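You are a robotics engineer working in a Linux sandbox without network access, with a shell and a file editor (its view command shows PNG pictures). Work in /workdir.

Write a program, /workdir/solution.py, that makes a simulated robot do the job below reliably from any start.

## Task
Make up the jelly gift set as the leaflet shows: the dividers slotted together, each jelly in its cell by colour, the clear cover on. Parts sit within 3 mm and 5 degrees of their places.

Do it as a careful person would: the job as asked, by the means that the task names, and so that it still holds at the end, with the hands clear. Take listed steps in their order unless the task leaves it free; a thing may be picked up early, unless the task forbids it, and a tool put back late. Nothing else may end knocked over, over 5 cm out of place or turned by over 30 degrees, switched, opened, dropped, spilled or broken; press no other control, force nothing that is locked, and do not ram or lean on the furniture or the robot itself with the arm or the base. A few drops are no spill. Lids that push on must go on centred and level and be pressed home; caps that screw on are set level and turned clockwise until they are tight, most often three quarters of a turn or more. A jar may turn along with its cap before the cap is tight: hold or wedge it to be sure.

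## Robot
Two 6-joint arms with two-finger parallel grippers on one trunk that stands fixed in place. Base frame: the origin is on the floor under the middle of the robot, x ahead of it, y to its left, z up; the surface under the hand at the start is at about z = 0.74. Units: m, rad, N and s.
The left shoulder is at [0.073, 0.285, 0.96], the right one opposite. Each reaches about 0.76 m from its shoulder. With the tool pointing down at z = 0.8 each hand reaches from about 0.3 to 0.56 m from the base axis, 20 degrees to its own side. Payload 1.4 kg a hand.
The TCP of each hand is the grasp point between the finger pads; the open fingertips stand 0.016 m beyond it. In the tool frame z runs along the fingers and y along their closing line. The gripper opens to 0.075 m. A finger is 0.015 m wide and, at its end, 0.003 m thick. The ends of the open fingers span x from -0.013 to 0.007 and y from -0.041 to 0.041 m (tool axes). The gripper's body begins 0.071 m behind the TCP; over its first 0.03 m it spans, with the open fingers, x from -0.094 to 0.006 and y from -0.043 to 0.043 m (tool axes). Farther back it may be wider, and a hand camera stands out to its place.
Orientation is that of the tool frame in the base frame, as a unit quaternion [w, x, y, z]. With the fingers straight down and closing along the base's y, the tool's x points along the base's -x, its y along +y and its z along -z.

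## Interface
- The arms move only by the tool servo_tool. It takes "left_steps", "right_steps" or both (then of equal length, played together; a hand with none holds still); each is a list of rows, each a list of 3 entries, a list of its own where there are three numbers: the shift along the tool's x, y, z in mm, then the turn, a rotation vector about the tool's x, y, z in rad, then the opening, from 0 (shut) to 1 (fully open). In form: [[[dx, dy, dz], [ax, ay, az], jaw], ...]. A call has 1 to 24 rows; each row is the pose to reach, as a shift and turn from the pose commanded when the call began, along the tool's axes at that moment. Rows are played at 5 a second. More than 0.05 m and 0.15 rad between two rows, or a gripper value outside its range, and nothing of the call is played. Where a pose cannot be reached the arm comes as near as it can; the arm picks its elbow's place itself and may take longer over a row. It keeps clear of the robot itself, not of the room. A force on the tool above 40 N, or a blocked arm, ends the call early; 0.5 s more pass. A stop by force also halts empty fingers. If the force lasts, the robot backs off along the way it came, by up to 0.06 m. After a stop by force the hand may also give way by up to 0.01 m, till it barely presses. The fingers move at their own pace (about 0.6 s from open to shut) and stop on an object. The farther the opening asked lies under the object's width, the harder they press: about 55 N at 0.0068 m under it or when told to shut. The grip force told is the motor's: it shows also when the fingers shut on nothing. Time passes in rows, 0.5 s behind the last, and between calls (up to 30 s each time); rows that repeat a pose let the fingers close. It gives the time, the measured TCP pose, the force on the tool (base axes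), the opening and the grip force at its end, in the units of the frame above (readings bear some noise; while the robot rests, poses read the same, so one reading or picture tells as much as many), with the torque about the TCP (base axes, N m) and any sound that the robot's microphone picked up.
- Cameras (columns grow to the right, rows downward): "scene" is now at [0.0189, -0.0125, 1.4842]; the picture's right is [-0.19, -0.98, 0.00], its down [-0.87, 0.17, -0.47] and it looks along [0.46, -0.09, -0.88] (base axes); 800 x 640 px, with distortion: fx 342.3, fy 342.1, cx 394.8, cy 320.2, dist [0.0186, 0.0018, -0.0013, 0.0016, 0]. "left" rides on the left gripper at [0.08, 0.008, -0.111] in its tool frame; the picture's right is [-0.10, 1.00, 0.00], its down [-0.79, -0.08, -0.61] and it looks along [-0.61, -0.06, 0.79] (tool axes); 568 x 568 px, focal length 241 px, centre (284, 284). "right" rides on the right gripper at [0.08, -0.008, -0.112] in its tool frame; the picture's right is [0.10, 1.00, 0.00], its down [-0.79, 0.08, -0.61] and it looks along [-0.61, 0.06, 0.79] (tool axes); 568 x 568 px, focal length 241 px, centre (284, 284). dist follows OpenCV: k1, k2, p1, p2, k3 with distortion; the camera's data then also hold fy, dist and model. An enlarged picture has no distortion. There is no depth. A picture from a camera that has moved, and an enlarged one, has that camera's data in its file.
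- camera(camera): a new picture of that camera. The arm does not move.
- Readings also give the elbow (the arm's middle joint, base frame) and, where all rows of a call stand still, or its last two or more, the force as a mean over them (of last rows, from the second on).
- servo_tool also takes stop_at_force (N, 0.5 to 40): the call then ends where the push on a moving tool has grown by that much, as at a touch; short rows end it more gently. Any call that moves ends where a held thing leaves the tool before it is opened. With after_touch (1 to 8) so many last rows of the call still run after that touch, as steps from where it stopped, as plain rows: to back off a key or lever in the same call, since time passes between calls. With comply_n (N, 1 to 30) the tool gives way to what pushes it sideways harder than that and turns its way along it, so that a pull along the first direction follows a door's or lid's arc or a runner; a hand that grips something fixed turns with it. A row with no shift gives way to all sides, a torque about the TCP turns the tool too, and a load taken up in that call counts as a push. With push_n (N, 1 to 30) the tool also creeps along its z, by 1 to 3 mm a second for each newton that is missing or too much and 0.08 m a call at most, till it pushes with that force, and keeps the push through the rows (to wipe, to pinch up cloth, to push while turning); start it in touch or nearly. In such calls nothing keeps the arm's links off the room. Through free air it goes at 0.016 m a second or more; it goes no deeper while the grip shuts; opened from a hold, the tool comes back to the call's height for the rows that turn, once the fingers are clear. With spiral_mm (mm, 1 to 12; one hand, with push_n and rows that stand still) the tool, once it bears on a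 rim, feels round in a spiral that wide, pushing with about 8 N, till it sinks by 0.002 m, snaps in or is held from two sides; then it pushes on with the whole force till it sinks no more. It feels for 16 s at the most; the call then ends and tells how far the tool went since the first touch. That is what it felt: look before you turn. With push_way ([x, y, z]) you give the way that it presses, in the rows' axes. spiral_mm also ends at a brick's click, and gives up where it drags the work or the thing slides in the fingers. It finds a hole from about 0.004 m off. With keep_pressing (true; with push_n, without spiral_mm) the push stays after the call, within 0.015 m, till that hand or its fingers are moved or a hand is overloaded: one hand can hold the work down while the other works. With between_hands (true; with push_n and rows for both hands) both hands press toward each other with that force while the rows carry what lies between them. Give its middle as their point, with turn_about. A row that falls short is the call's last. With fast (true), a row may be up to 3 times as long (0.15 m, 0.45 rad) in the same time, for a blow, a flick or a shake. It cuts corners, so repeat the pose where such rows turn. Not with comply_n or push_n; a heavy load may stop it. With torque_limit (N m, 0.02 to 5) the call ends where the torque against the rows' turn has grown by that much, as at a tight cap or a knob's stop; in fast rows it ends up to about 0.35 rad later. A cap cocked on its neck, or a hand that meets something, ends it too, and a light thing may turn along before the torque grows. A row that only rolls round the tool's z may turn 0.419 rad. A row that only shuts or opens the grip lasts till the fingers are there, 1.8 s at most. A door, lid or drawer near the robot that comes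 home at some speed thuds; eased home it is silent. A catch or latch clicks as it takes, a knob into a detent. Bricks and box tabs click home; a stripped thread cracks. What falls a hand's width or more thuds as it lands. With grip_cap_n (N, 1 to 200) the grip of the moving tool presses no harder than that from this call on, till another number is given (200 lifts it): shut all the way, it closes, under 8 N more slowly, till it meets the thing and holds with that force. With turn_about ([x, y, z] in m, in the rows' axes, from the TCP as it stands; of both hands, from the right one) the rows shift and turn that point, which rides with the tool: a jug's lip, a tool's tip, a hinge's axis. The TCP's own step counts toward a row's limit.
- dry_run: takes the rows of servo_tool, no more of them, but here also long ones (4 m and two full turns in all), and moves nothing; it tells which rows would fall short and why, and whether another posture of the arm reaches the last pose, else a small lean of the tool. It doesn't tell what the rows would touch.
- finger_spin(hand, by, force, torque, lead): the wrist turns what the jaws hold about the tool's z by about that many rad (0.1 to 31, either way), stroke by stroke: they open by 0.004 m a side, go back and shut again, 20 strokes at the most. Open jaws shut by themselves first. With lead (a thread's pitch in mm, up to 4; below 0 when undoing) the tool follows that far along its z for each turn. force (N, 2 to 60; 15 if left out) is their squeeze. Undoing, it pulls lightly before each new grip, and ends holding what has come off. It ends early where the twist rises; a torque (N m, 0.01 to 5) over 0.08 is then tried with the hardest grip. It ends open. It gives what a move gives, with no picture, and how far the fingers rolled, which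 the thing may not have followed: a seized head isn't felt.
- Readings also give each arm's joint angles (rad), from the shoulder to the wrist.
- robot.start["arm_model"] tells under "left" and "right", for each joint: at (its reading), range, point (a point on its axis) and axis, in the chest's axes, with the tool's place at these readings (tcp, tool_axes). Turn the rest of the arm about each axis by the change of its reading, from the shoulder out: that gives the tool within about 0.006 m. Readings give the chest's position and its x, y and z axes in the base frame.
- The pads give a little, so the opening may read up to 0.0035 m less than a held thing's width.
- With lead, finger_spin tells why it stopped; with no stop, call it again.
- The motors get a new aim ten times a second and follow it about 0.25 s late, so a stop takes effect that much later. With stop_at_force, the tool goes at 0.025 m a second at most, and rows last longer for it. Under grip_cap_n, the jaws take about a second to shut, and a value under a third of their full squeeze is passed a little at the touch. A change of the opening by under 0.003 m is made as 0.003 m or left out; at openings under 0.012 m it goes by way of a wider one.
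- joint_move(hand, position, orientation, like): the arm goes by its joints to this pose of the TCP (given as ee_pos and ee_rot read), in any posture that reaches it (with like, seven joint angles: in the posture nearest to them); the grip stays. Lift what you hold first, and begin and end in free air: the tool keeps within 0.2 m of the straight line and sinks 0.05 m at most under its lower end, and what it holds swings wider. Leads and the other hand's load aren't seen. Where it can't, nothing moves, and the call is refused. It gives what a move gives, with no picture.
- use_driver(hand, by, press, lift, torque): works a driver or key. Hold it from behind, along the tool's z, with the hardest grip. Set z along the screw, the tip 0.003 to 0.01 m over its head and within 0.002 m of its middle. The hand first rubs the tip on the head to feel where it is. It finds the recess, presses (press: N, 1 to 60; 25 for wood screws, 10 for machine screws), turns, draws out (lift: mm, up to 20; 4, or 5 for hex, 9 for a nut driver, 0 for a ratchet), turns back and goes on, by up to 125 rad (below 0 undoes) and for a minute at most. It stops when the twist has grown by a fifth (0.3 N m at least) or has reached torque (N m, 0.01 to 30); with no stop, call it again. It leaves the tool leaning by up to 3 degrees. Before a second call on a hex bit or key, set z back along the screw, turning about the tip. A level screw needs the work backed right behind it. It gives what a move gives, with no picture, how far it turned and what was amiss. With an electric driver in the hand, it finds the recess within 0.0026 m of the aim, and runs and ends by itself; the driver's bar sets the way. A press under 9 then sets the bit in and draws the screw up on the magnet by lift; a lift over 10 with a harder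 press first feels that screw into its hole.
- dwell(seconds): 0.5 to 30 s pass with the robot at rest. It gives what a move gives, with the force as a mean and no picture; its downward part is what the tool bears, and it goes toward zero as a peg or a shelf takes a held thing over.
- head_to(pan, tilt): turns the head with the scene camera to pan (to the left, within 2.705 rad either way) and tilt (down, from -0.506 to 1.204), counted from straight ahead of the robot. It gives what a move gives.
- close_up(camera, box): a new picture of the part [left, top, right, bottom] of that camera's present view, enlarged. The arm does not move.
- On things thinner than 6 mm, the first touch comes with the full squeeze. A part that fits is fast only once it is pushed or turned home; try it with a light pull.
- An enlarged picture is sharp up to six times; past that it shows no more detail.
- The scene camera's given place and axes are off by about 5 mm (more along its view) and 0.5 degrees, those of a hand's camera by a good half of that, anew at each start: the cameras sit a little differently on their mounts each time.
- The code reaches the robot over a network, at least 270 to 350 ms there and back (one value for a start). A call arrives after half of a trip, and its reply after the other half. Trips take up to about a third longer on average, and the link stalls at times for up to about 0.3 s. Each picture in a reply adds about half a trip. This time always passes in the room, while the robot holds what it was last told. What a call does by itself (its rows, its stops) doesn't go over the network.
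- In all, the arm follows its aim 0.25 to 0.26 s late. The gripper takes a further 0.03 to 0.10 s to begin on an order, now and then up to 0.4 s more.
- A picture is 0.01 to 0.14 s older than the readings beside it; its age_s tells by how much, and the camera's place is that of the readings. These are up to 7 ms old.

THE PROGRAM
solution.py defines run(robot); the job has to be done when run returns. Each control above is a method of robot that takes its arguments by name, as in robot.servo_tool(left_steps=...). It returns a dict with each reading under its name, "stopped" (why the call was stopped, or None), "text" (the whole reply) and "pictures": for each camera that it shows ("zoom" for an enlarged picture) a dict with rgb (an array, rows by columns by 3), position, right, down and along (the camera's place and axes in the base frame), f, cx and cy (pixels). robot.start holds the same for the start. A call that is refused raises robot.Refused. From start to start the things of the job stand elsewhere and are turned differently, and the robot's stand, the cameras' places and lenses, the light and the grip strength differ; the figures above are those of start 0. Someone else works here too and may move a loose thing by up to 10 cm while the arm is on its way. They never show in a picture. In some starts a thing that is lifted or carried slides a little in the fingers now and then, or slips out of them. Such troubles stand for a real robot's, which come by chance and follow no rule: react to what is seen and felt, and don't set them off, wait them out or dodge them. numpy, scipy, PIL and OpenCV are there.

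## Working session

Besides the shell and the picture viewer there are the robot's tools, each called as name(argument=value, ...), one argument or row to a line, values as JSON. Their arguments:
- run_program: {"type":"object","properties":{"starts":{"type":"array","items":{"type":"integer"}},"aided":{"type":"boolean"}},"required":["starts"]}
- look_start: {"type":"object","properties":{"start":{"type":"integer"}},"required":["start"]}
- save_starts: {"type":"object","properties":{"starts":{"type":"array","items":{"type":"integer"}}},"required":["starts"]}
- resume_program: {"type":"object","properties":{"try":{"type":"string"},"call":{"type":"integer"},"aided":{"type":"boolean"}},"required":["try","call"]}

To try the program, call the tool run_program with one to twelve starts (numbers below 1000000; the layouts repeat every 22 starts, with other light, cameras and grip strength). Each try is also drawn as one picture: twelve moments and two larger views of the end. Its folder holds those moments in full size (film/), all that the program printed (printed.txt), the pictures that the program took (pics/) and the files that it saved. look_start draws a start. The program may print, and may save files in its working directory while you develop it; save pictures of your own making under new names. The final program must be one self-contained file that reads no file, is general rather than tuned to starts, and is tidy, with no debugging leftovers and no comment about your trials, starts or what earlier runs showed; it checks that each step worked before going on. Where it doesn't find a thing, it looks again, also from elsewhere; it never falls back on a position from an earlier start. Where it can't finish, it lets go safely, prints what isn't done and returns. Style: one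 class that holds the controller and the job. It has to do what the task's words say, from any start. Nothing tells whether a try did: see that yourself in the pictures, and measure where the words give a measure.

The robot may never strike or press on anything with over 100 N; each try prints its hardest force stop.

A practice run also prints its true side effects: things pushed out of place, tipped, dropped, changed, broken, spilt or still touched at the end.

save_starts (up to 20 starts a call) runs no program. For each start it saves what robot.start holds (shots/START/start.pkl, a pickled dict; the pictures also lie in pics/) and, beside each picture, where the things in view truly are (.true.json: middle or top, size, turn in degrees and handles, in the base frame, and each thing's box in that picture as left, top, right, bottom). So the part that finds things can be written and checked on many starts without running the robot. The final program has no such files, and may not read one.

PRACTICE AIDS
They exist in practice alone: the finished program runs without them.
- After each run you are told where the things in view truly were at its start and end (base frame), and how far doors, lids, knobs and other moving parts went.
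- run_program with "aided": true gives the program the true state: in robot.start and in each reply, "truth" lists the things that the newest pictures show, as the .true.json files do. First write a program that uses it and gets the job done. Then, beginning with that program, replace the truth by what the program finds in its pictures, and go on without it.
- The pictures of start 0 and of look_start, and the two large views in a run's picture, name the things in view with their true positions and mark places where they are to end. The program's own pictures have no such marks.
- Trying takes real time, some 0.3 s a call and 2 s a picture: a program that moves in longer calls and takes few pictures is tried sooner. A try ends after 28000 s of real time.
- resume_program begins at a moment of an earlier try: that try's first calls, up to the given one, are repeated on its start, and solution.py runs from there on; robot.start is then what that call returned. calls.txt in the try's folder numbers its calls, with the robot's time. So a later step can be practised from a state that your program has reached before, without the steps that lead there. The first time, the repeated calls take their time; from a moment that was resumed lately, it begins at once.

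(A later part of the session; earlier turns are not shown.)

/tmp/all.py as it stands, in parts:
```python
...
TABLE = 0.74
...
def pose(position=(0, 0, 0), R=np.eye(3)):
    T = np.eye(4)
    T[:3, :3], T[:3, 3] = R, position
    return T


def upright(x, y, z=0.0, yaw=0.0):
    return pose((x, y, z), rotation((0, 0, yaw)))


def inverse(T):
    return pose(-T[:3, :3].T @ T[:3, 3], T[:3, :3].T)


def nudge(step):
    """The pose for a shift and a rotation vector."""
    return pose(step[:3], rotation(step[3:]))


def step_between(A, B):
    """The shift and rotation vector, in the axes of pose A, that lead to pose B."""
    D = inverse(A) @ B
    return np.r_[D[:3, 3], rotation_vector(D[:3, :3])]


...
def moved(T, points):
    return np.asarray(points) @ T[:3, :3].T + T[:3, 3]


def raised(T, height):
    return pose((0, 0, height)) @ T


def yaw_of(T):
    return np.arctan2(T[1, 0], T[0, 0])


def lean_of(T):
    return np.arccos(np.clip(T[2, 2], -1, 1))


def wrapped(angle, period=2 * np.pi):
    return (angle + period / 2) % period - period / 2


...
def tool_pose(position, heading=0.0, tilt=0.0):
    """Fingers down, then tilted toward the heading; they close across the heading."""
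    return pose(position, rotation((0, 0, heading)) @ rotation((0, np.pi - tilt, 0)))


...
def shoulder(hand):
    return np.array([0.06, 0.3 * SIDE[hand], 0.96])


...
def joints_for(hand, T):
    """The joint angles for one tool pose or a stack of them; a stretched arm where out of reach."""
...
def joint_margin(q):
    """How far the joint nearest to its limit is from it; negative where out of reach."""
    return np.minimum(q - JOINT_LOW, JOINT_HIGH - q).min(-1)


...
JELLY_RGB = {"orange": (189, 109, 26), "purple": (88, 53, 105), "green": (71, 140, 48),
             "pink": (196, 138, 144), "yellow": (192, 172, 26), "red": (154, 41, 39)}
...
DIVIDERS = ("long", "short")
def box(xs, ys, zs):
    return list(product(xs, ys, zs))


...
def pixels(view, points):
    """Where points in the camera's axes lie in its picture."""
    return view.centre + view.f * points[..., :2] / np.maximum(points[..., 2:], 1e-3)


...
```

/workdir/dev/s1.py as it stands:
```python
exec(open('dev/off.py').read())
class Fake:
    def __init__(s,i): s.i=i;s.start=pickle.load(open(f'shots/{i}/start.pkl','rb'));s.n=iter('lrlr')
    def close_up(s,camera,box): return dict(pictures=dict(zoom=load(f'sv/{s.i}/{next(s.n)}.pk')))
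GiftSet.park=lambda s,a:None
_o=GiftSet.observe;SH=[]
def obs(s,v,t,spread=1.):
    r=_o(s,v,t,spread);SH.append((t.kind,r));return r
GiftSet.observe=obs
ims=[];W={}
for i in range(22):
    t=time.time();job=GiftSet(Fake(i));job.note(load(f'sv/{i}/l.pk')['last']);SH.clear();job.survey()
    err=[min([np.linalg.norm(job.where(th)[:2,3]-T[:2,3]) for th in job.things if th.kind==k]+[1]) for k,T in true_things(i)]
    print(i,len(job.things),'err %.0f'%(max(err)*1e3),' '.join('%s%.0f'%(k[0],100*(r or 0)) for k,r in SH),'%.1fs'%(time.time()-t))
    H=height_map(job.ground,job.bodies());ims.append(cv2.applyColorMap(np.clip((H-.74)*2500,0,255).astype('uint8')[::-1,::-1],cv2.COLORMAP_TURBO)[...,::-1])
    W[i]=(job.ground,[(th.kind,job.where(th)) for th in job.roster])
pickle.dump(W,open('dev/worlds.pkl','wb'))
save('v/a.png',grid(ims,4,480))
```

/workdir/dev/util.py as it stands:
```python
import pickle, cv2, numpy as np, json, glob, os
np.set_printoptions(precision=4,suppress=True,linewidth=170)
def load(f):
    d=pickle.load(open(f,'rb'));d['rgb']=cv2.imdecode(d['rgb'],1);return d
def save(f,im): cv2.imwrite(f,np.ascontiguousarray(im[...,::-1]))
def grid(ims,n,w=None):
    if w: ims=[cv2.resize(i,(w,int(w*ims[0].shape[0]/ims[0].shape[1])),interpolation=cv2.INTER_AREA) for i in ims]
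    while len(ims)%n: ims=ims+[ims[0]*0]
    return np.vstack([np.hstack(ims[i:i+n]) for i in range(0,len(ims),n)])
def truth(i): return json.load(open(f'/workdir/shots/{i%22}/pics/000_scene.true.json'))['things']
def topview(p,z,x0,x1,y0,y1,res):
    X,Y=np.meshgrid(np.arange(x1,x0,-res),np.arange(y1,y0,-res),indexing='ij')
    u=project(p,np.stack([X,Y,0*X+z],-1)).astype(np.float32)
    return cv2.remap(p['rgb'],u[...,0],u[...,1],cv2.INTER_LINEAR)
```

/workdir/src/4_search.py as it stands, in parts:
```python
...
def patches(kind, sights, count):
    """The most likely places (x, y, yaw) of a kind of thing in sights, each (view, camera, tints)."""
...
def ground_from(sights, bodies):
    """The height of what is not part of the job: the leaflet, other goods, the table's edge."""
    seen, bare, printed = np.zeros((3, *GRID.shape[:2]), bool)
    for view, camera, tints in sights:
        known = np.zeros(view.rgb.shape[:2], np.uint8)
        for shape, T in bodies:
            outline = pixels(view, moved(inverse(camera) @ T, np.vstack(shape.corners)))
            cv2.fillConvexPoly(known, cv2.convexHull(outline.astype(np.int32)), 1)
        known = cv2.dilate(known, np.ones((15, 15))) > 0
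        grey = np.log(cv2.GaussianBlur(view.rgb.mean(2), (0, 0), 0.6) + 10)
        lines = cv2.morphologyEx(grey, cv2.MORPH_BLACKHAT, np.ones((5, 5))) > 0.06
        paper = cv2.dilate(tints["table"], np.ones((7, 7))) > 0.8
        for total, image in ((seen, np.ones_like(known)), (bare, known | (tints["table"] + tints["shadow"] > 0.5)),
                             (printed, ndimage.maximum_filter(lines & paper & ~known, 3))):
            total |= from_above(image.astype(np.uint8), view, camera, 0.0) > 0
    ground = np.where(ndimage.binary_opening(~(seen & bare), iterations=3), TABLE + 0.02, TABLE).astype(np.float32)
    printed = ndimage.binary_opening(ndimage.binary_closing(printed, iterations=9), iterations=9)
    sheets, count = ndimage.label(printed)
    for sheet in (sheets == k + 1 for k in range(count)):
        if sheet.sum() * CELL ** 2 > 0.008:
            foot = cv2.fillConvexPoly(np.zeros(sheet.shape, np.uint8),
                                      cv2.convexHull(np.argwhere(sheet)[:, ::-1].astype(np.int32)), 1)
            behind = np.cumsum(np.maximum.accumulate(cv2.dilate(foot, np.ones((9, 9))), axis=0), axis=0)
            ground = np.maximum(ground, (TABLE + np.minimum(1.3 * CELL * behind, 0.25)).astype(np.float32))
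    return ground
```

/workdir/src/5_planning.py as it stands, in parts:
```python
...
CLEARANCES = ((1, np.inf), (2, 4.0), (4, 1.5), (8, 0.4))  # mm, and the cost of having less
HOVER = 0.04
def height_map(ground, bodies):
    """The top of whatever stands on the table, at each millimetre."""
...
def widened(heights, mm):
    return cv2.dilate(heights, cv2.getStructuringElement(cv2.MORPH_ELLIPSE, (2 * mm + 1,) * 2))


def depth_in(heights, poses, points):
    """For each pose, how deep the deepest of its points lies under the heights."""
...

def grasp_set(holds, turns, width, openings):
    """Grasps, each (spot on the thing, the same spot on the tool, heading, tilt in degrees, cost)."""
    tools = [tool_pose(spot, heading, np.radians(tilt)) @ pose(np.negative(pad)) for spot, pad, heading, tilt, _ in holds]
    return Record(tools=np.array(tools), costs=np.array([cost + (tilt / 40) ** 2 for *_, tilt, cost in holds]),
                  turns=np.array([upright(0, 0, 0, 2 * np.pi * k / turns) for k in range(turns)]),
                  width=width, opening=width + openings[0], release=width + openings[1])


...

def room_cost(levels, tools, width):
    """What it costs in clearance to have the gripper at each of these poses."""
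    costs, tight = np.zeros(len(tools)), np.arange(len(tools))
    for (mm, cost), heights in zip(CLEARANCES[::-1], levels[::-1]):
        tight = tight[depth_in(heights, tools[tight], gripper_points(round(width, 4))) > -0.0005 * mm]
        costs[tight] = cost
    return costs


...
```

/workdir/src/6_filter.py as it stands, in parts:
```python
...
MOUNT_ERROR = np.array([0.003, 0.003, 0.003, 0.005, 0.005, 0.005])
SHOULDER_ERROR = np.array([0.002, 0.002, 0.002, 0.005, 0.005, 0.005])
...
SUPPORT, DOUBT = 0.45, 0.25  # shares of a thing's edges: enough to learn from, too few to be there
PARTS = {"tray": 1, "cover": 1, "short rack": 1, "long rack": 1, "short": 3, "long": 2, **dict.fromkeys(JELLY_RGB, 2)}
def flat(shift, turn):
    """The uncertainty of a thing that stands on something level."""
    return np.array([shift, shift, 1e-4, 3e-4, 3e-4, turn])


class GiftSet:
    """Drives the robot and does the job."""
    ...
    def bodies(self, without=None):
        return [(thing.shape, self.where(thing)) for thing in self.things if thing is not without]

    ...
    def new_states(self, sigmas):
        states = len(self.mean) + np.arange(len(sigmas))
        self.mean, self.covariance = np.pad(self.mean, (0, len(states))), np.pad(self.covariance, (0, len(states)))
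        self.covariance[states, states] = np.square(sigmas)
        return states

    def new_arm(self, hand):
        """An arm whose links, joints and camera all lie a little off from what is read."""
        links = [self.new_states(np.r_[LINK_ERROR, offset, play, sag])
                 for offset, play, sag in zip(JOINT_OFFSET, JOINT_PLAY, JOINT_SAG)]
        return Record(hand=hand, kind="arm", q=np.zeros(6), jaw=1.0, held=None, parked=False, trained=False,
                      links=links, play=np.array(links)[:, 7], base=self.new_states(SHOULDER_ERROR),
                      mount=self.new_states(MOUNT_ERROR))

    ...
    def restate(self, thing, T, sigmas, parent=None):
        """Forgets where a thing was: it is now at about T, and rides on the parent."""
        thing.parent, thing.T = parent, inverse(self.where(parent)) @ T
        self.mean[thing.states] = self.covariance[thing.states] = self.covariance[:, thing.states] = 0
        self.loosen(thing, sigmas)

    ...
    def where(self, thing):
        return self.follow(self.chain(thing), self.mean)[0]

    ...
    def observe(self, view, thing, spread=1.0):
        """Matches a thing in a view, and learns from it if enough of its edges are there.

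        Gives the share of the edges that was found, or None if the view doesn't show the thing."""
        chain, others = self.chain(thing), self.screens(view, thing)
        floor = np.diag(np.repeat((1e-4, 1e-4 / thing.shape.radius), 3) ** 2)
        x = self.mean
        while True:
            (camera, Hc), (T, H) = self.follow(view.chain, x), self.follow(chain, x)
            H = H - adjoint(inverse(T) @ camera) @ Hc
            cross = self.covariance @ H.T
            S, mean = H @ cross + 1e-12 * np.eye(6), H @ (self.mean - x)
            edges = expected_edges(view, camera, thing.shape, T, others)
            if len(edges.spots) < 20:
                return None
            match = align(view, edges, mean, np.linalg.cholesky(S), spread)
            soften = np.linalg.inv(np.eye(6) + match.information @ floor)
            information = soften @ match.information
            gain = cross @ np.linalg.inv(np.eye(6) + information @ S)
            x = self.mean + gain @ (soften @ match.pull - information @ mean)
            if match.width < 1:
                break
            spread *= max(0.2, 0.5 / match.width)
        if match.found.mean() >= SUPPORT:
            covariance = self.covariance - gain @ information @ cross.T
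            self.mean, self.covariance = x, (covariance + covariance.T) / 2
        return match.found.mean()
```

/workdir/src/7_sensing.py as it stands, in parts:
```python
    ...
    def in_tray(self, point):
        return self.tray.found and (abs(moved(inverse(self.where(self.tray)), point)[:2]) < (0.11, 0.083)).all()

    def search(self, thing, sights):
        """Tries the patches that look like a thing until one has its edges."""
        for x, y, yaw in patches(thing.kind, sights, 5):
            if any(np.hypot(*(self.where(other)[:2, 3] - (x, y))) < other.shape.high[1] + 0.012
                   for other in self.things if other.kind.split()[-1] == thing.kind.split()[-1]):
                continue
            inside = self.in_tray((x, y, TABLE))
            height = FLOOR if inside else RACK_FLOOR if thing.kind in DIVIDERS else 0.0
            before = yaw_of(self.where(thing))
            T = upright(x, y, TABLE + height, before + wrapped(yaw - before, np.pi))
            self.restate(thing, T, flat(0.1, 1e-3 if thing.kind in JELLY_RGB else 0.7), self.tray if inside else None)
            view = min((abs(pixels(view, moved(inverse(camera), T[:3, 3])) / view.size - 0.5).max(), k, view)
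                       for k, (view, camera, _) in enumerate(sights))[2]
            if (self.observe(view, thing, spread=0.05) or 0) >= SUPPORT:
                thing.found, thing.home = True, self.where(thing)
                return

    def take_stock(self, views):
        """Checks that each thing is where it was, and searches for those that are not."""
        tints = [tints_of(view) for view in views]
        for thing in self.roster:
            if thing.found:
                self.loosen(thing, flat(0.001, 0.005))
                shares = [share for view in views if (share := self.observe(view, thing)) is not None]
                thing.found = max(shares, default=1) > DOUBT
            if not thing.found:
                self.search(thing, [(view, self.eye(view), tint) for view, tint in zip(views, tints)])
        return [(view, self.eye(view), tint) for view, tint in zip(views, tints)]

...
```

View /workdir/v/a.png

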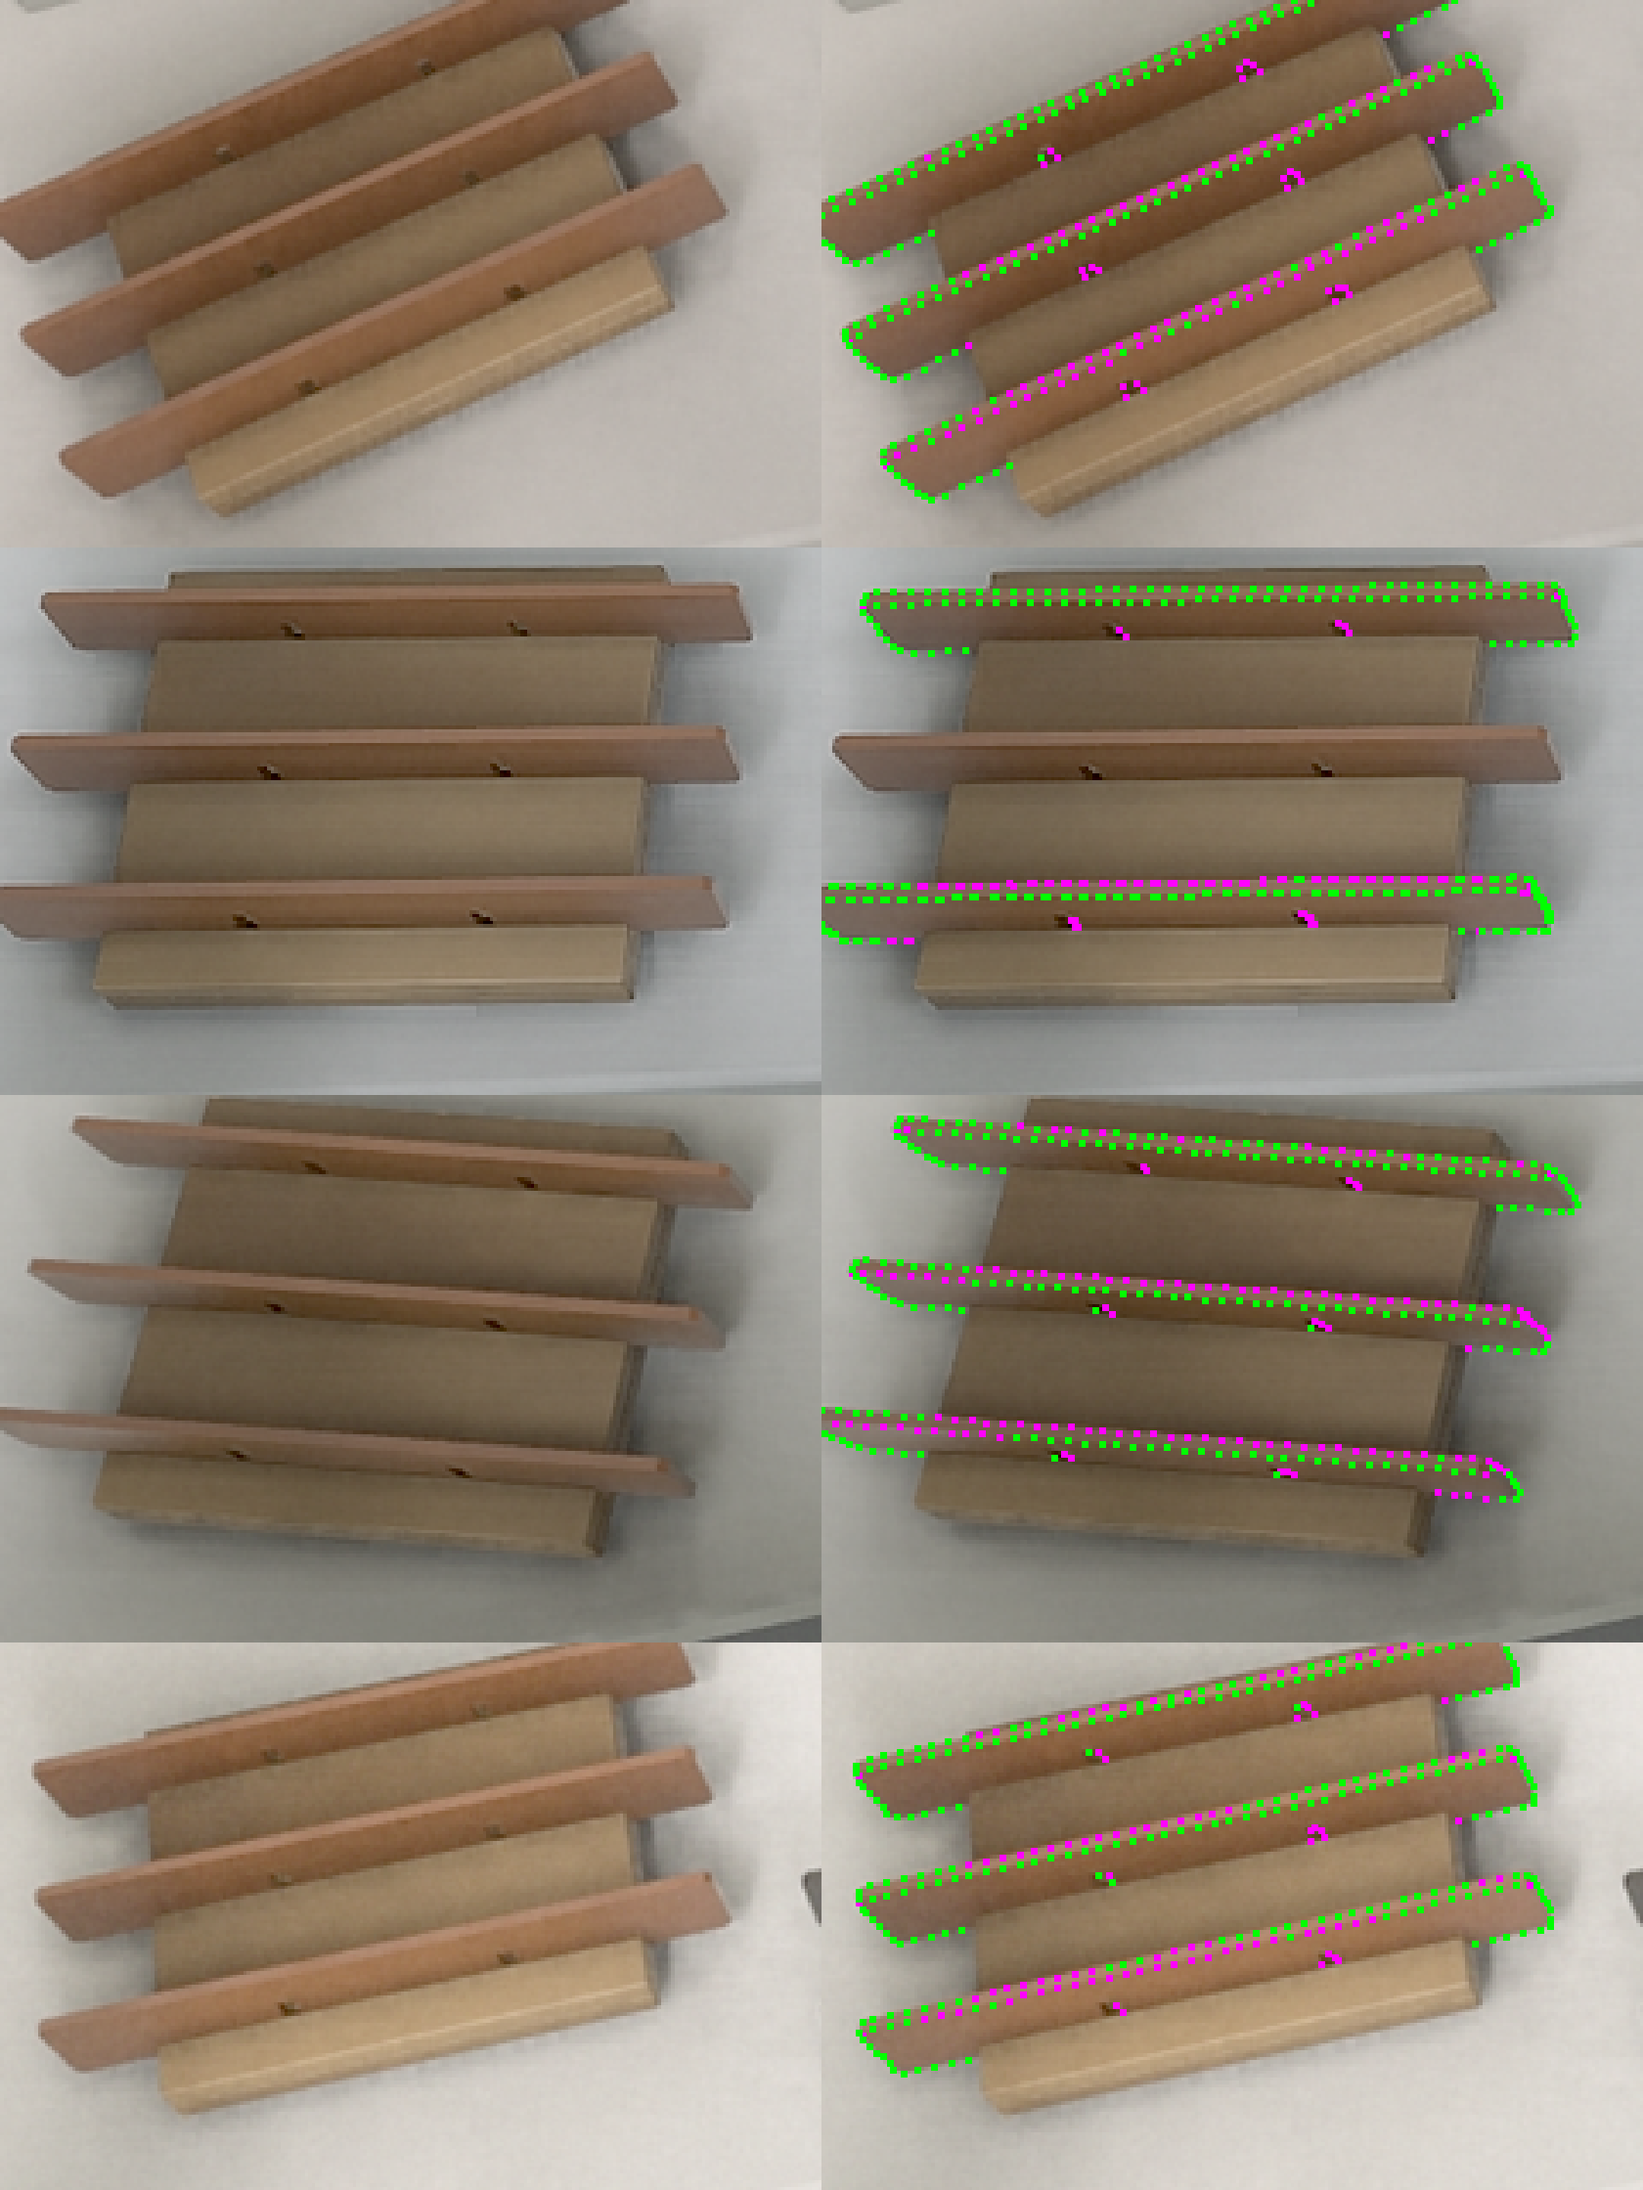

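```bash
cd /workdir && python3 - <<'E'
s=open('/workdir/src/7_sensing.py').read()
a=s.index('    def search(');b=s.index('    def take_stock')
s=s[:a]+'''    def search(self, thing, sights):
        """Tries the patches that look like a thing, and a divider's rack, until one has its edges."""
        guesses = list(patches(thing.kind, sights, 5))
        for rack in (self.where(other) for other in self.things if other.kind == thing.kind + " rack"):
            slots = 0.036 * (np.arange(PARTS[thing.kind]) - (PARTS[thing.kind] - 1) / 2)
            guesses[:0] = [(*moved(rack, (0, y, 0))[:2], yaw_of(rack)) for y in slots]
        others = [self.where(other) for other in self.things if other.kind.split()[-1] == thing.kind.split()[-1]]
        before = yaw_of(self.where(thing))

        def taken(T):
            return any((abs((inverse(other) @ T)[:2, 3]) < thing.shape.high[:2] + 0.01).all() for other in others)

        for x, y, yaw in guesses:
            inside = self.in_tray((x, y, TABLE))
            height = FLOOR if inside else RACK_FLOOR if thing.kind in DIVIDERS else 0.0
            T = upright(x, y, TABLE + height, before + wrapped(yaw - before, np.pi))
            if taken(T):
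                continue
            self.restate(thing, T, flat(0.1, 1e-3 if thing.kind in JELLY_RGB else 0.7), self.tray if inside else None)
            off_centre = [abs(pixels(view, moved(inverse(camera), T[:3, 3])) / view.size - 0.5).max()
                          for view, camera, _ in sights]
            share = self.observe(sights[np.argmin(off_centre)][0], thing, spread=0.05)
            if (share or 0) >= SUPPORT and not taken(self.where(thing)):
                thing.found, thing.home = True, self.where(thing)
                return

'''+s[b:]
open('/workdir/src/7_sensing.py','w').write(s)
s=open('/workdir/src/6_filter.py').read()
s=s.replace('''        if match.found.mean() >= SUPPORT:''','''        share = np.average(match.found, weights=np.minimum(np.linalg.norm(edges.contrast, axis=1), 0.25))
        if share >= SUPPORT:''').replace("return match.found.mean()","return share")
open('/workdir/src/6_filter.py','w').write(s)
s=open('/workdir/src/4_search.py').read()
s=s.replace('paper = cv2.dilate(tints["table"], np.ones((7, 7))) > 0.8','paper = cv2.dilate(tints["table"], np.ones((25, 25))) > 0.8')
open('/workdir/src/4_search.py','w').write(s)
E
sed -i 's/grid(ims,4,480)/grid(ims,6,300)/' dev/s1.py; rm -f v/a.png; python3 dev/s1.py
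```

```text
0 21 err 18 t74 c88 s72 l81 s97 s88 s70 l97 l95 o100 o98 p98 p98 g98 g98 p97 p97 y100 y99 r98 r96 6.4s
1 21 err 5 t78 c91 s72 l78 s68 s76 s76 l97 l95 o100 o97 p97 p98 g97 g97 p100 p97 y100 y100 r97 r96 6.2s
2 21 err 8 t75 c90 s71 l75 s96 s78 s65 l98 l95 o99 o100 p98 p98 g97 g97 p96 p96 y100 y100 r97 r96 6.0s
3 21 err 5 t83 c87 s76 l74 s95 s87 s83 l99 l97 o99 o98 p97 p98 g97 g97 p97 p97 y100 y100 r99 r97 5.7s
4 21 err 9 t83 c91 s76 l74 s96 s86 s64 l98 l96 o100 o98 p97 p98 g97 g97 p100 p97 y100 y100 r98 r96 5.6s
5 21 err 13 t80 c90 s79 l77 s96 s79 s65 l98 l95 o98 o99 p98 p97 g97 g97 p99 p96 y99 y99 r98 r96 5.6s
6 21 err 8 t84 c91 s71 l78 s98 s93 s86 l91 l93 o100 o98 p98 p98 g98 g97 p98 p96 y100 y100 r99 r96 5.8s
7 21 err 7 t82 c93 s69 l78 s91 s92 s96 l94 l94 o100 o99 p98 p98 g99 g97 p99 p97 y100 y100 r98 r97 6.0s
8 21 err 8 t85 c95 s64 l76 s97 s91 s89 l100 l97 o100 o99 p97 p98 g98 g98 p99 p97 y100 y100 r100 r96 6.1s
9 21 err 9 t76 c90 s60 l70 s63 s72 s94 l89 l89 o99 o98 p98 p97 g97 g96 p96 p95 y97 y98 r96 r96 6.4s
10 21 err 9 t80 c94 s65 l80 s81 s90 s96 l96 l97 o100 o98 p97 p98 g98 g98 p99 p98 y100 y100 r96 r99 6.4s
11 21 err 2 t84 c94 s70 l80 s96 s73 s69 l98 l94 o100 o99 p98 p98 g98 g97 p97 p99 y100 y100 r98 r96 6.6s
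12 21 err 13 t77 c87 s73 l69 s96 s76 s70 l91 l95 o99 o99 p98 p98 g97 g98 p98 p95 y99 y100 r97 r96 6.4s
13 21 err 8 t77 c93 s62 l75 s79 s78 s78 l99 l93 o100 o98 p97 p98 g97 g98 p98 p97 y100 y100 r97 r96 6.4s
14 21 err 11 t80 c91 s62 l80 s73 s84 s77 l92 l93 o100 o98 p97 p98 g98 g98 p95 p96 y99 y100 r99 r96 6.5s
15 21 err 10 t78 c94 s73 l76 s74 s80 s96 l95 l98 o99 o97 p98 p97 g97 g97 p97 p96 y100 y98 r98 r96 6.6s
16 21 err 6 t74 c93 s67 l79 s72 s78 s84 l90 l93 o99 o96 p98 p97 g97 g97 p95 p95 y98 y98 r98 r96 6.5s
17 21 err 10 t78 c93 s71 l82 s98 s93 s87 l100 l97 o100 o100 p97 p98 g100 g98 p100 p99 y100 y100 r100 r100 6.5s
18 21 err 9 t81 c93 s69 l74 s82 s80 s75 l98 l98 o99 o100 p98 p98 g97 g96 p97 p95 y100 y100 r96 r96 6.4s
19 21 err 6 t75 c92 s59 l75 s85 s58 s55 l90 l68 o99 o96 p98 p97 g98 g96 p98 p97 y100 y98 r97 r96 6.5s
20 21 err 14 t75 c91 s74 l68 s94 s86 s68 l96 l95 o100 o96 p98 p98 g97 g97 p98 p95 y100 y100 r99 r97 6.6s
21 21 err 13 t74 c90 s69 l80 s63 s73 s89 l85 l92 o97 o97 p98 p97 g97 g97 p97 p96 y98 y98 r96 r96 6.2s
```

View /workdir/v/a.png

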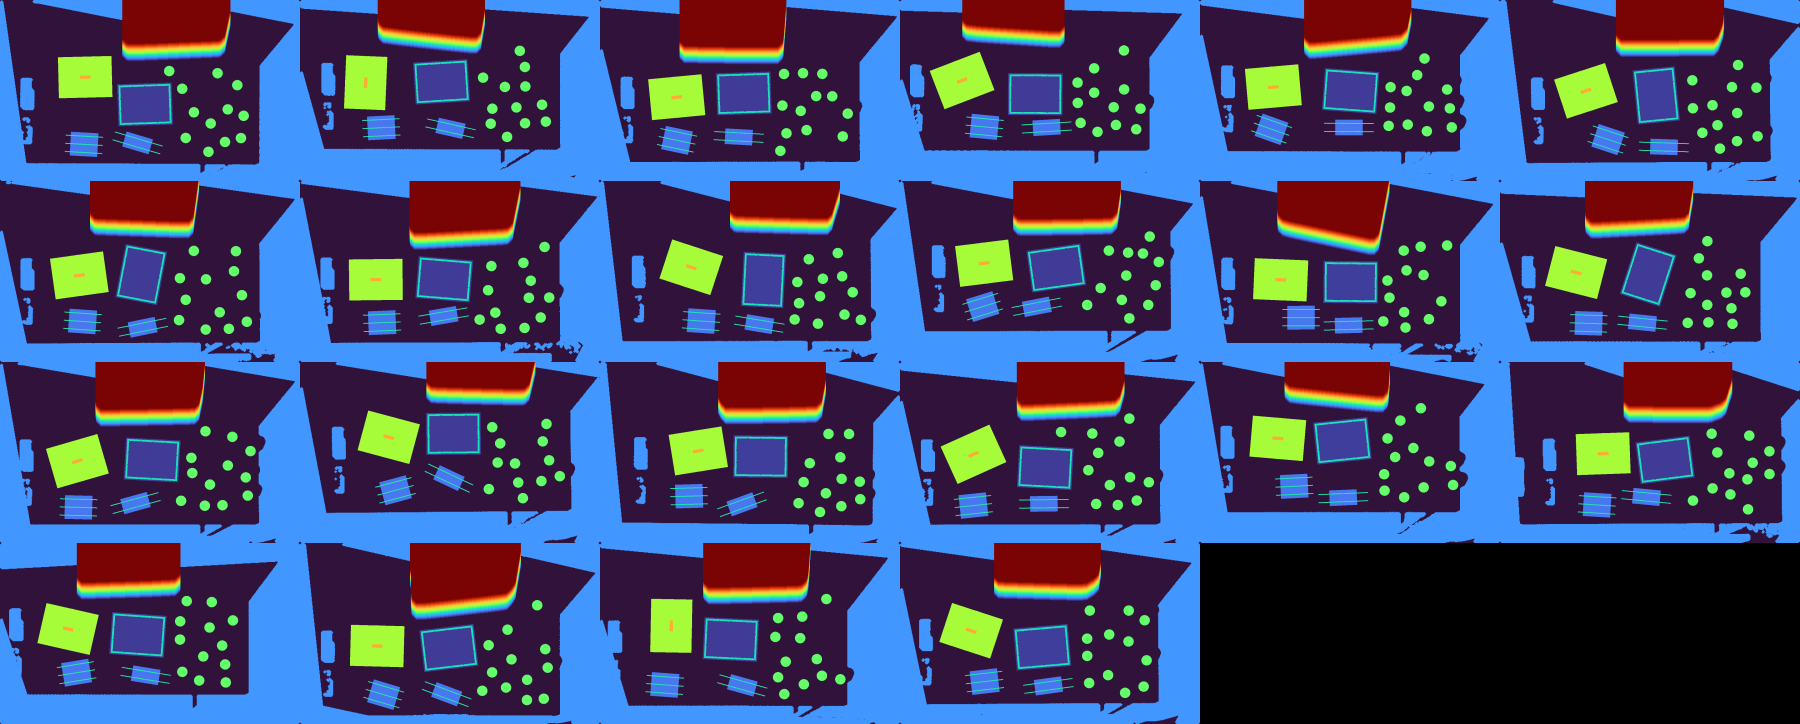

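```bash
cd /workdir && python3 - <<'E'
s=open('/workdir/src/5_planning.py').read()
a=s.index('def grasp_set(');b=s.index('def room_cost')
s=s[:a]+'''def grasp_set(holds, turns, opening, release):
    """The grasps of a thing that looks the same in so many turns, and how much wider the fingers open.

    Each hold is (spot on the thing, that spot on the tool, width, heading, tilt in degrees, cost)."""
    spots, pads, widths, headings, tilts, costs = map(np.array, zip(*holds))
    tools = [tool_pose(spot, heading, np.radians(tilt)) @ pose(-pad)
             for spot, pad, heading, tilt in zip(spots, pads, headings, tilts)]
    return Record(tools=np.array(tools), widths=widths, costs=costs + (tilts / 40) ** 2, opening=opening, release=release,
                  turns=np.array([upright(0, 0, 0, 2 * np.pi * k / turns) for k in range(turns)]))


def divider_grasps(offsets):
    return grasp_set([((x, 0, 0.021), PAD, 0.003, 0, tilt, (x / 0.05) ** 2)
                      for x in offsets for tilt in range(-30, 56, 5)], 2, 0.014, 0.011)


PAD = (0, 0, 0.009)
WALL_SPOTS = [*product((-0.081, -0.027, 0.027, 0.081), (-0.083, 0.083), (0, np.pi)),
              *product((-0.11, 0.11), (-0.054, 0, 0.054), (-np.pi / 2, np.pi / 2))]
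GRASPS = {"long": divider_grasps((-0.081, -0.054, -0.027, 0, 0.027, 0.054)),
          "short": divider_grasps((-0.054, 0, 0.054)),
          "cover": grasp_set([((0, 0, z), PAD, width, heading, tilt, cost) for tilt in range(-20, 61, 5) for z, width, heading, cost
                              in ((0.0625, 0.0134, 0, 0), (0.064, 0.046, np.pi / 2, 1.5))], 2, 0.016, 0.014),
          "tray": grasp_set([((x, y, 0.027), PAD, 0.007, heading, tilt, 0)
                             for x, y, heading in WALL_SPOTS for tilt in range(0, 51, 10)], 1, 0.014, 0.012),
          **dict.fromkeys(JELLY_RGB, grasp_set([((0, 0, 0.0435), (-0.002, 0, 0.005), 0.045, 0, tilt, 0)
                                                for tilt in range(0, 61, 5)], 48, 0.011, 0.006))}


def footprint(shape):
    """Points all over the ground that a thing needs."""
    xs, ys = (np.linspace(-half, half, int(half / 0.004) + 2) for half in shape.high[:2])
    return np.array(box(xs, ys, (0.0,)))


'''+s[b:]
open('/workdir/src/5_planning.py','w').write(s)
s=open('/workdir/src/6_filter.py').read()
s=s.replace("links=links, play=np.array(links)[:, 7], base=self.new_states(SHOULDER_ERROR),\n                      mount=self.new_states(MOUNT_ERROR))","links=links, offsets=np.array(links)[:, 6], play=np.array(links)[:, 7],\n                      base=self.new_states(SHOULDER_ERROR), mount=self.new_states(MOUNT_ERROR))")
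open('/workdir/src/6_filter.py','w').write(s)
E
cat > src/8_choosing.py <<'E'
    # ------------------------------------------------------------ choosing

    def levels(self, without):
        heights = height_map(self.ground, self.bodies(without))
        return [widened(heights, mm) for mm, _ in CLEARANCES]

    def reach_costs(self, tools):
        """For each arm, a cost that grows toward the joints' limits, at these poses or a little above."""
        margins = np.array([[joint_margin(joints_for(hand, raised(tools, height)) - self.mean[arm.offsets])
                             for hand, arm in self.arms.items()] for height in (0, HOVER)]).min(0)
        return np.where(margins > 0.03, 0.2 / np.maximum(margins, 0.03), np.inf)

    def hold_costs(self, kind, T, levels, releasing=False):
        """By arm, grasp and turn, the cost of having the hand at a thing that stands at T."""
        grasps = GRASPS[kind]
        tools = T @ grasps.turns @ grasps.tools[:, None]
        costs = self.reach_costs(tools)
        for width in set(grasps.widths):
            chosen = np.isfinite(costs).any(0) & (grasps.widths == width)[:, None]
            costs[:, chosen] += room_cost(levels, tools[chosen], width + (grasps.release if releasing else grasps.opening))
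        return costs

    def transfer(self, thing, picks, puts, goal, base=None):
        """The cheapest way to take a thing to a goal, which is given relative to a base."""
        grasps = GRASPS[thing.kind]
        total = grasps.costs + picks.min(2) + puts.min(2)
        best = side, grasp = np.unravel_index(total.argmin(), total.shape)
        before, after = grasps.turns[picks[best].argmin()], grasps.turns[puts[best].argmin()]
        return Record(thing=thing, arm=list(self.arms.values())[side], cost=total[best], width=grasps.widths[grasp],
                      grip=before @ grasps.tools[grasp], goal=goal @ after @ inverse(before), base=base)

    def detour(self, thing, picks, puts, levels):
        """The first leg of the cheapest way by a free spot on the table, where the grasp can change."""
        yaws = (0,) if thing.kind in JELLY_RGB else np.radians(range(0, 180, 15))
        spots = np.array([upright(x, y, TABLE, yaw) for x in np.arange(0.3, 0.63, 0.02)
                          for y in np.arange(-0.5, 0.35, 0.02) for yaw in yaws])
        spots = spots[depth_in(widened(levels[-1], 6), spots, footprint(thing.shape)) < 0.001]
        best = Record(cost=np.inf)
        for spot in spots[np.random.default_rng(0).permutation(len(spots))[:80]]:
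            there = self.hold_costs(thing.kind, spot, levels)
            leg = self.transfer(thing, picks, there, spot)
            leg.cost += self.transfer(thing, there, puts, spot).cost + DETOUR_COST
            best = min(best, leg, key=lambda way: way.cost)
        return best

    def misfit(self, thing, place):
        """How far a thing is from a place, as a share of what is allowed."""
        T = inverse(self.where(self.tray) @ place.T) @ self.where(thing)
        turn = lean_of(T) if thing.kind in JELLY_RGB else np.hypot(lean_of(T), wrapped(yaw_of(T), np.pi))
        return max(np.linalg.norm(moved(T, thing.shape.middle) - thing.shape.middle) / 0.003, turn / np.radians(5))

    def seated(self, thing):
        return any(place.kind == thing.kind and self.misfit(thing, place) < FIT for step in self.steps for place in step)

    def open_places(self):
        """What is left to fill, step by step."""
        steps = [[place for place in step
                  if not any(thing.kind == place.kind and self.misfit(thing, place) < FIT for thing in self.things)]
                 for step in self.steps]
        return [step for step in steps if step]

    def way_to(self, place, detours):
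        """The cheapest way to bring a fitting thing to a place. One that is nearly there goes first."""
        loose = [thing for thing in self.things if thing.kind == place.kind and not self.seated(thing)]
        ways = [Record(cost=np.inf)]
        for thing in [thing for thing in loose if self.misfit(thing, place) < 8] or loose:
            levels = self.levels(without=thing)
            picks = self.hold_costs(thing.kind, self.where(thing), levels)
            puts = self.hold_costs(thing.kind, self.where(self.tray) @ place.T, levels, releasing=True)
            ways.append(self.transfer(thing, picks, puts, place.T, self.tray))
            if detours and thing.kind not in DIVIDERS and np.isfinite(picks.min() + puts.min()):
                ways.append(self.detour(thing, picks, puts, levels))
        return min(ways, key=lambda way: way.cost)

    def next_way(self, step):
        """Fills a step from its far end, so that the hand needn't reach over what is already in."""
        tray = self.where(self.tray)
        step = sorted(step, key=lambda place: -np.linalg.norm((tray @ place.T)[:3, 3] - shoulder("right")))
        ways = []
        for detours, place in product((False, True), step):
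            ways.append(self.way_to(place, detours))
            if ways[-1].cost < EASY:
                break
        return min(ways, key=lambda way: way.cost)

    def better_stand(self):
        """A way to draw the tray a little, if the places that are left are hard to reach where it is."""
        now, levels = self.where(self.tray), self.levels(without=self.tray)
        shifts = [(x, y) for x, y in product(np.arange(-3, 4) * 0.013, repeat=2) if np.hypot(x, y) < 0.042]
        stands = np.array([now] + [pose((x, y, 0)) @ self.tray.home @ upright(0, 0, 0, yaw)
                                   for x, y in shifts for yaw in np.radians(range(-24, 25, 8))])
        steps = np.array([step_between(now, stand) for stand in stands])
        costs = 2 + 20 * np.linalg.norm(steps[:, :2], axis=1) + 2 * abs(steps[:, 5])
        for share in (0.5, 1):
            passed = np.array([now @ nudge(share * step) for step in steps])
            costs[depth_in(levels[1], passed, footprint(self.tray.shape)) > 0.03] = np.inf
        costs[0] = 0
        for place in sum(self.open_places(), []):
            costs += np.minimum(self.place_costs(place, stands), 40) * (0.3 if place.kind in JELLY_RGB else 1)
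        picks = self.hold_costs("tray", now, levels)
        for k in np.argsort(costs)[:np.sum(costs < costs[0])]:
            way = self.transfer(self.tray, picks, self.hold_costs("tray", stands[k], levels), stands[k])
            if way.cost < EASY:
                return way

    def place_costs(self, place, stands):
        """Roughly what it would cost to fill a place, for each of these poses of the tray."""
        grasps, thinned = GRASPS[place.kind], 3 if place.kind in JELLY_RGB else 1
        tools = stands[:, None, None] @ place.T @ grasps.turns[::thinned] @ grasps.tools[:, None]
        picks = [self.hold_costs(thing.kind, self.where(thing), self.levels(thing)).min(2)[:, None] for thing in self.things
                 if thing.kind == place.kind not in JELLY_RGB and thing.parent is None]
        return np.max([(grasps.costs + pick + self.reach_costs(tools).min(3)).min((0, 2)) for pick in picks or [0]], axis=0)

E
sed -i 's/^PARTS = /FIT = 0.7  # share of the allowed error within which a part counts as in its place\nEASY, DETOUR_COST = 9.0, 1.0\nPARTS = /' src/6_filter.py
cat > dev/p1.py <<'E'
exec(open('dev/off.py').read())
W=pickle.load(open('dev/worlds.pkl','rb'))
def tilt(w,job): 
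    T=job.where(w.thing)@w.grip;return np.degrees(np.arccos(-T[2,2]))
def mk(i):
    job=GiftSet(Record(start=pickle.load(open(f'shots/{i}/start.pkl','rb'))));job.ground=W[i][0]
    for th,(k,T) in zip(job.roster,W[i][1]): th.T=T;th.home=T;th.found=True
    return job
for i in map(int,sys.argv[1:]):
    job=mk(i);t=time.time();out=[];w=job.better_stand()
    if w: d=step_between(job.tray.T,w.goal);out.append('TRAY %s %s %.0f c%.1f|'%(w.arm.hand[0],((w.goal-job.tray.T)[:2,3]*1e3).round(),np.degrees(d[5]),w.cost));job.tray.T=w.goal
    t1=time.time()-t
    for n in range(30):
        st=job.open_places()
        if not st: break
        w=job.next_way(st[0])
        if not np.isfinite(w.cost): out.append('STUCK '+str([p.kind for p in st[0]]));break
        out.append('%s%s%s%d%s:%.0f'%('' if w.base else '>',w.thing.kind[:2],w.arm.hand[0].upper(),round(tilt(w,job)),('%+.0f'%((w.grip@[*PAD,1])[0]*1e3) if w.thing.kind in DIVIDERS else 'w' if w.thing.kind=='cover' and w.width>.02 else ''),w.cost))
        w.thing.parent,w.thing.T=w.base,w.goal
    print(i,' '.join(out),'%.0f/%.0fs'%(t1,time.time()-t),flush=True)
E
(python3 dev/p1.py 0 1 2 3 4 5 6 7 8 9 10 > /tmp/a.txt 2>&1 &  python3 dev/p1.py 11 12 13 14 15 16 17 18 19 20 21 > /tmp/b.txt 2>&1; wait); cat /tmp/a.txt /tmp/b.txt
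```

```text
0 loR20+0:1 loR15+0:1 shL15+0:1 shR30+0:1 shR30+0:1 orR35:2 puR25:1 grR25:1 piR0:1 yeR25:1 reR20:1 reR35:2 yeR25:1 piR0:1 grR10:1 puR10:1 orR0:1 coL30w:3 2/3s
1 TRAY r [-39.  13.] 8 c0.7| loL40+0:2 loL30+0:1 shL25+0:1 shL35+0:2 shR40+54:3 orR45:2 puL45:2 grR40:2 piR40:2 yeR35:2 reR35:2 reR25:1 yeR50:3 piR25:1 grR20:1 puR20:1 orR15:1 coL40:2 2/3s
2 TRAY r [-39.  13.] -16 c0.6| loR25+0:1 loR15+0:1 shL20+0:1 shL20+0:1 shL25+0:1 orL25:2 puR30:2 grR20:1 piR0:1 yeR35:2 reR25:1 reR25:1 yeR25:1 piR25:1 grR25:2 puR10:1 orR15:1 coL20:1 2/3s
3 loL45+0:2 loL25+0:1 shL20+0:1 shL25+0:1 shL35+0:2 orL45:2 puL35:2 grR35:2 piR30:2 yeR35:2 reR35:2 reR35:2 yeR20:1 piR25:2 grR20:1 puR20:1 orR50:3 coL40:2 2/3s
4 TRAY r [-39.   0.] 0 c0.6| loR25+0:1 loR15+27:1 shL25+0:1 shL30+0:1 shL40+0:2 piR0:1 grR0:1 puR0:1 orR0:1 yeR25:1 reR20:1 reR25:1 yeR20:1 orR45:2 puR25:1 grR25:1 piR20:1 coL40:3 2/3s
5 TRAY r [-39.   0.] -8 c0.5| loR10+0:1 loR10+0:1 shR25+0:1 shR20+0:1 shR20+0:1 piR35:2 grR20:1 puR0:1 orR0:1 yeR25:1 reR15:1 reR20:1 yeR35:2 orR25:1 puR15:1 grR20:1 piR0:1 coL35:2 2/3s
6 loL25+0:1 loR20+0:1 shR40+0:2 shR35+0:1 shL20+0:1 piR45:2 grR35:2 puL25:1 orR20:1 yeR35:2 reR25:2 reR20:1 yeR15:1 orR35:2 puR20:1 grR35:2 piR10:1 coL30:1 2/3s
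7 loR30+0:1 loR15+0:1 shL20+0:1 shL30+0:1 shR30+0:1 piR20:1 grR0:1 puR0:1 orR0:1 yeR35:2 reR25:1 reR25:1 yeR15:1 orR45:2 puR30:2 grR25:1 piR20:1 coL40:2 2/3s
8 loR15+0:1 loR10+0:1 shR30+0:1 shR20+0:1 shR25+0:1 piR35:2 grR20:1 puR15:1 orR0:1 yeR25:1 reR20:1 reR25:1 yeR15:1 orR35:2 puR15:1 grR15:1 piR10:1 coL55w:4 2/3s
9 TRAY r [-26.  26.] -16 c0.7| loR35+0:1 loR20+0:1 shL30+0:1 shL35+0:1 shR40+0:2 orR45:2 puR35:2 grR25:2 piR25:1 yeR35:2 reR25:1 reR35:2 yeR50:3 piR25:1 grR35:2 puR15:1 orR15:1 coL40w:3 2/2s
10 loR20+0:1 loR10+0:1 shR25+0:1 shR25+0:1 shR30+0:1 piR0:1 grR0:1 puR0:1 orR0:1 yeR25:1 reR20:1 reR35:2 yeR35:2 orR45:2 puR30:1 grR25:1 piR20:1 coL40:2 2/3s
11 loL30+0:1 loR20+0:1 shR35+0:1 shR30+0:1 shR35+0:1 piR45:2 grR35:2 puR25:1 orR20:1 yeR35:2 reR25:1 reR20:1 yeR45:2 orR25:2 puR20:1 grR15:1 piR10:1 coL35:2 2/3s
12 loR25+0:1 loR15+0:1 shL25+0:1 shR35+0:1 shR40+0:2 piR0:1 grR0:1 puR0:1 orR0:1 yeR25:1 reR20:1 reR35:2 yeR25:2 orR35:2 puR30:2 grR25:1 piR20:1 coL45:2 2/3s
13 TRAY r [-39.  13.] -24 c0.8| loR40+0:2 loR30+0:1 shL40+0:2 shR40+0:2 shR35+0:2 orR55:3 puR45:2 grR35:2 piR25:1 yeR45:2 reR35:2 reR25:1 yeR20:1 piR35:2 grR35:2 puR20:1 orR15:1 coL45w:3 2/3s
14 loR10+0:1 loR10+0:1 shR30+0:1 shR35+0:1 shR40+0:2 orR35:2 puR25:2 grR25:1 piR25:1 yeR25:1 reR20:1 reR35:2 yeR20:1 piR0:1 grR15:1 puR10:1 orR35:2 coL55:3 2/3s
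15 loR20+0:1 loR10+0:1 shL15+0:1 shL25+0:1 shL30+0:2 piR0:1 grR0:1 puR0:1 orR0:1 yeR25:1 reR20:1 reR35:2 yeR40:3 orR35:2 puR25:1 grR35:2 piR15:1 coL30:1 2/3s
16 TRAY r [-39.  13.] -24 c0.8| loR40+0:2 loR30+0:1 shL30+0:1 shL30+0:1 shL35+0:2 orL50:3 puR45:2 grR35:2 piR25:1 yeR45:2 reR35:2 reR55:3 yeR45:2 piR35:2 grR30:2 puR20:1 orR20:1 coL35w:3 2/3s
17 loR5+0:1 loR10+0:1 shR20+0:1 shR25+0:1 shR25+0:1 orR25:1 puR25:1 grR25:1 piR20:1 yeR20:1 reR20:1 reR20:1 yeR35:2 piR0:1 grR25:2 puR5:1 orR25:2 coL50:2 2/3s
18 TRAY r [-39.  13.] -8 c0.6| loR30+0:1 loL15+27:1 shL15+0:1 shL20+0:1 shL25+0:1 piR30:1 grR20:1 puR0:1 orR0:1 yeR35:2 reR25:1 reR25:1 yeR40:2 orR45:2 puR35:2 grR40:2 piR20:1 coL15:2 2/3s
19 loR15+0:1 loR10+0:1 shL15+0:1 shR30+0:1 shR30+0:1 orR25:2 puR25:1 grR25:1 piR0:1 yeR20:1 reR15:1 reR15:1 yeR10:1 piR0:1 grR10:1 puR10:1 orR40:2 coL30:1 2/3s
20 loL40+0:2 loL20+0:1 shL15+0:1 shL20+0:1 shL30+0:1 piR35:2 grR25:1 puR0:1 orR0:1 yeR40:2 reR35:2 reR25:1 yeR20:1 orR45:3 puR40:2 grR35:2 piR25:2 coL30:1 2/3s
21 loR25+0:1 loR10+0:1 shL15+0:1 shL25+0:1 shR30+0:1 orR35:2 puR30:1 grR25:1 piR20:1 yeR25:1 reR20:1 reR20:1 yeR35:2 piR0:1 grR35:2 puR10:1 orR10:1 coL30:1 2/3s
```

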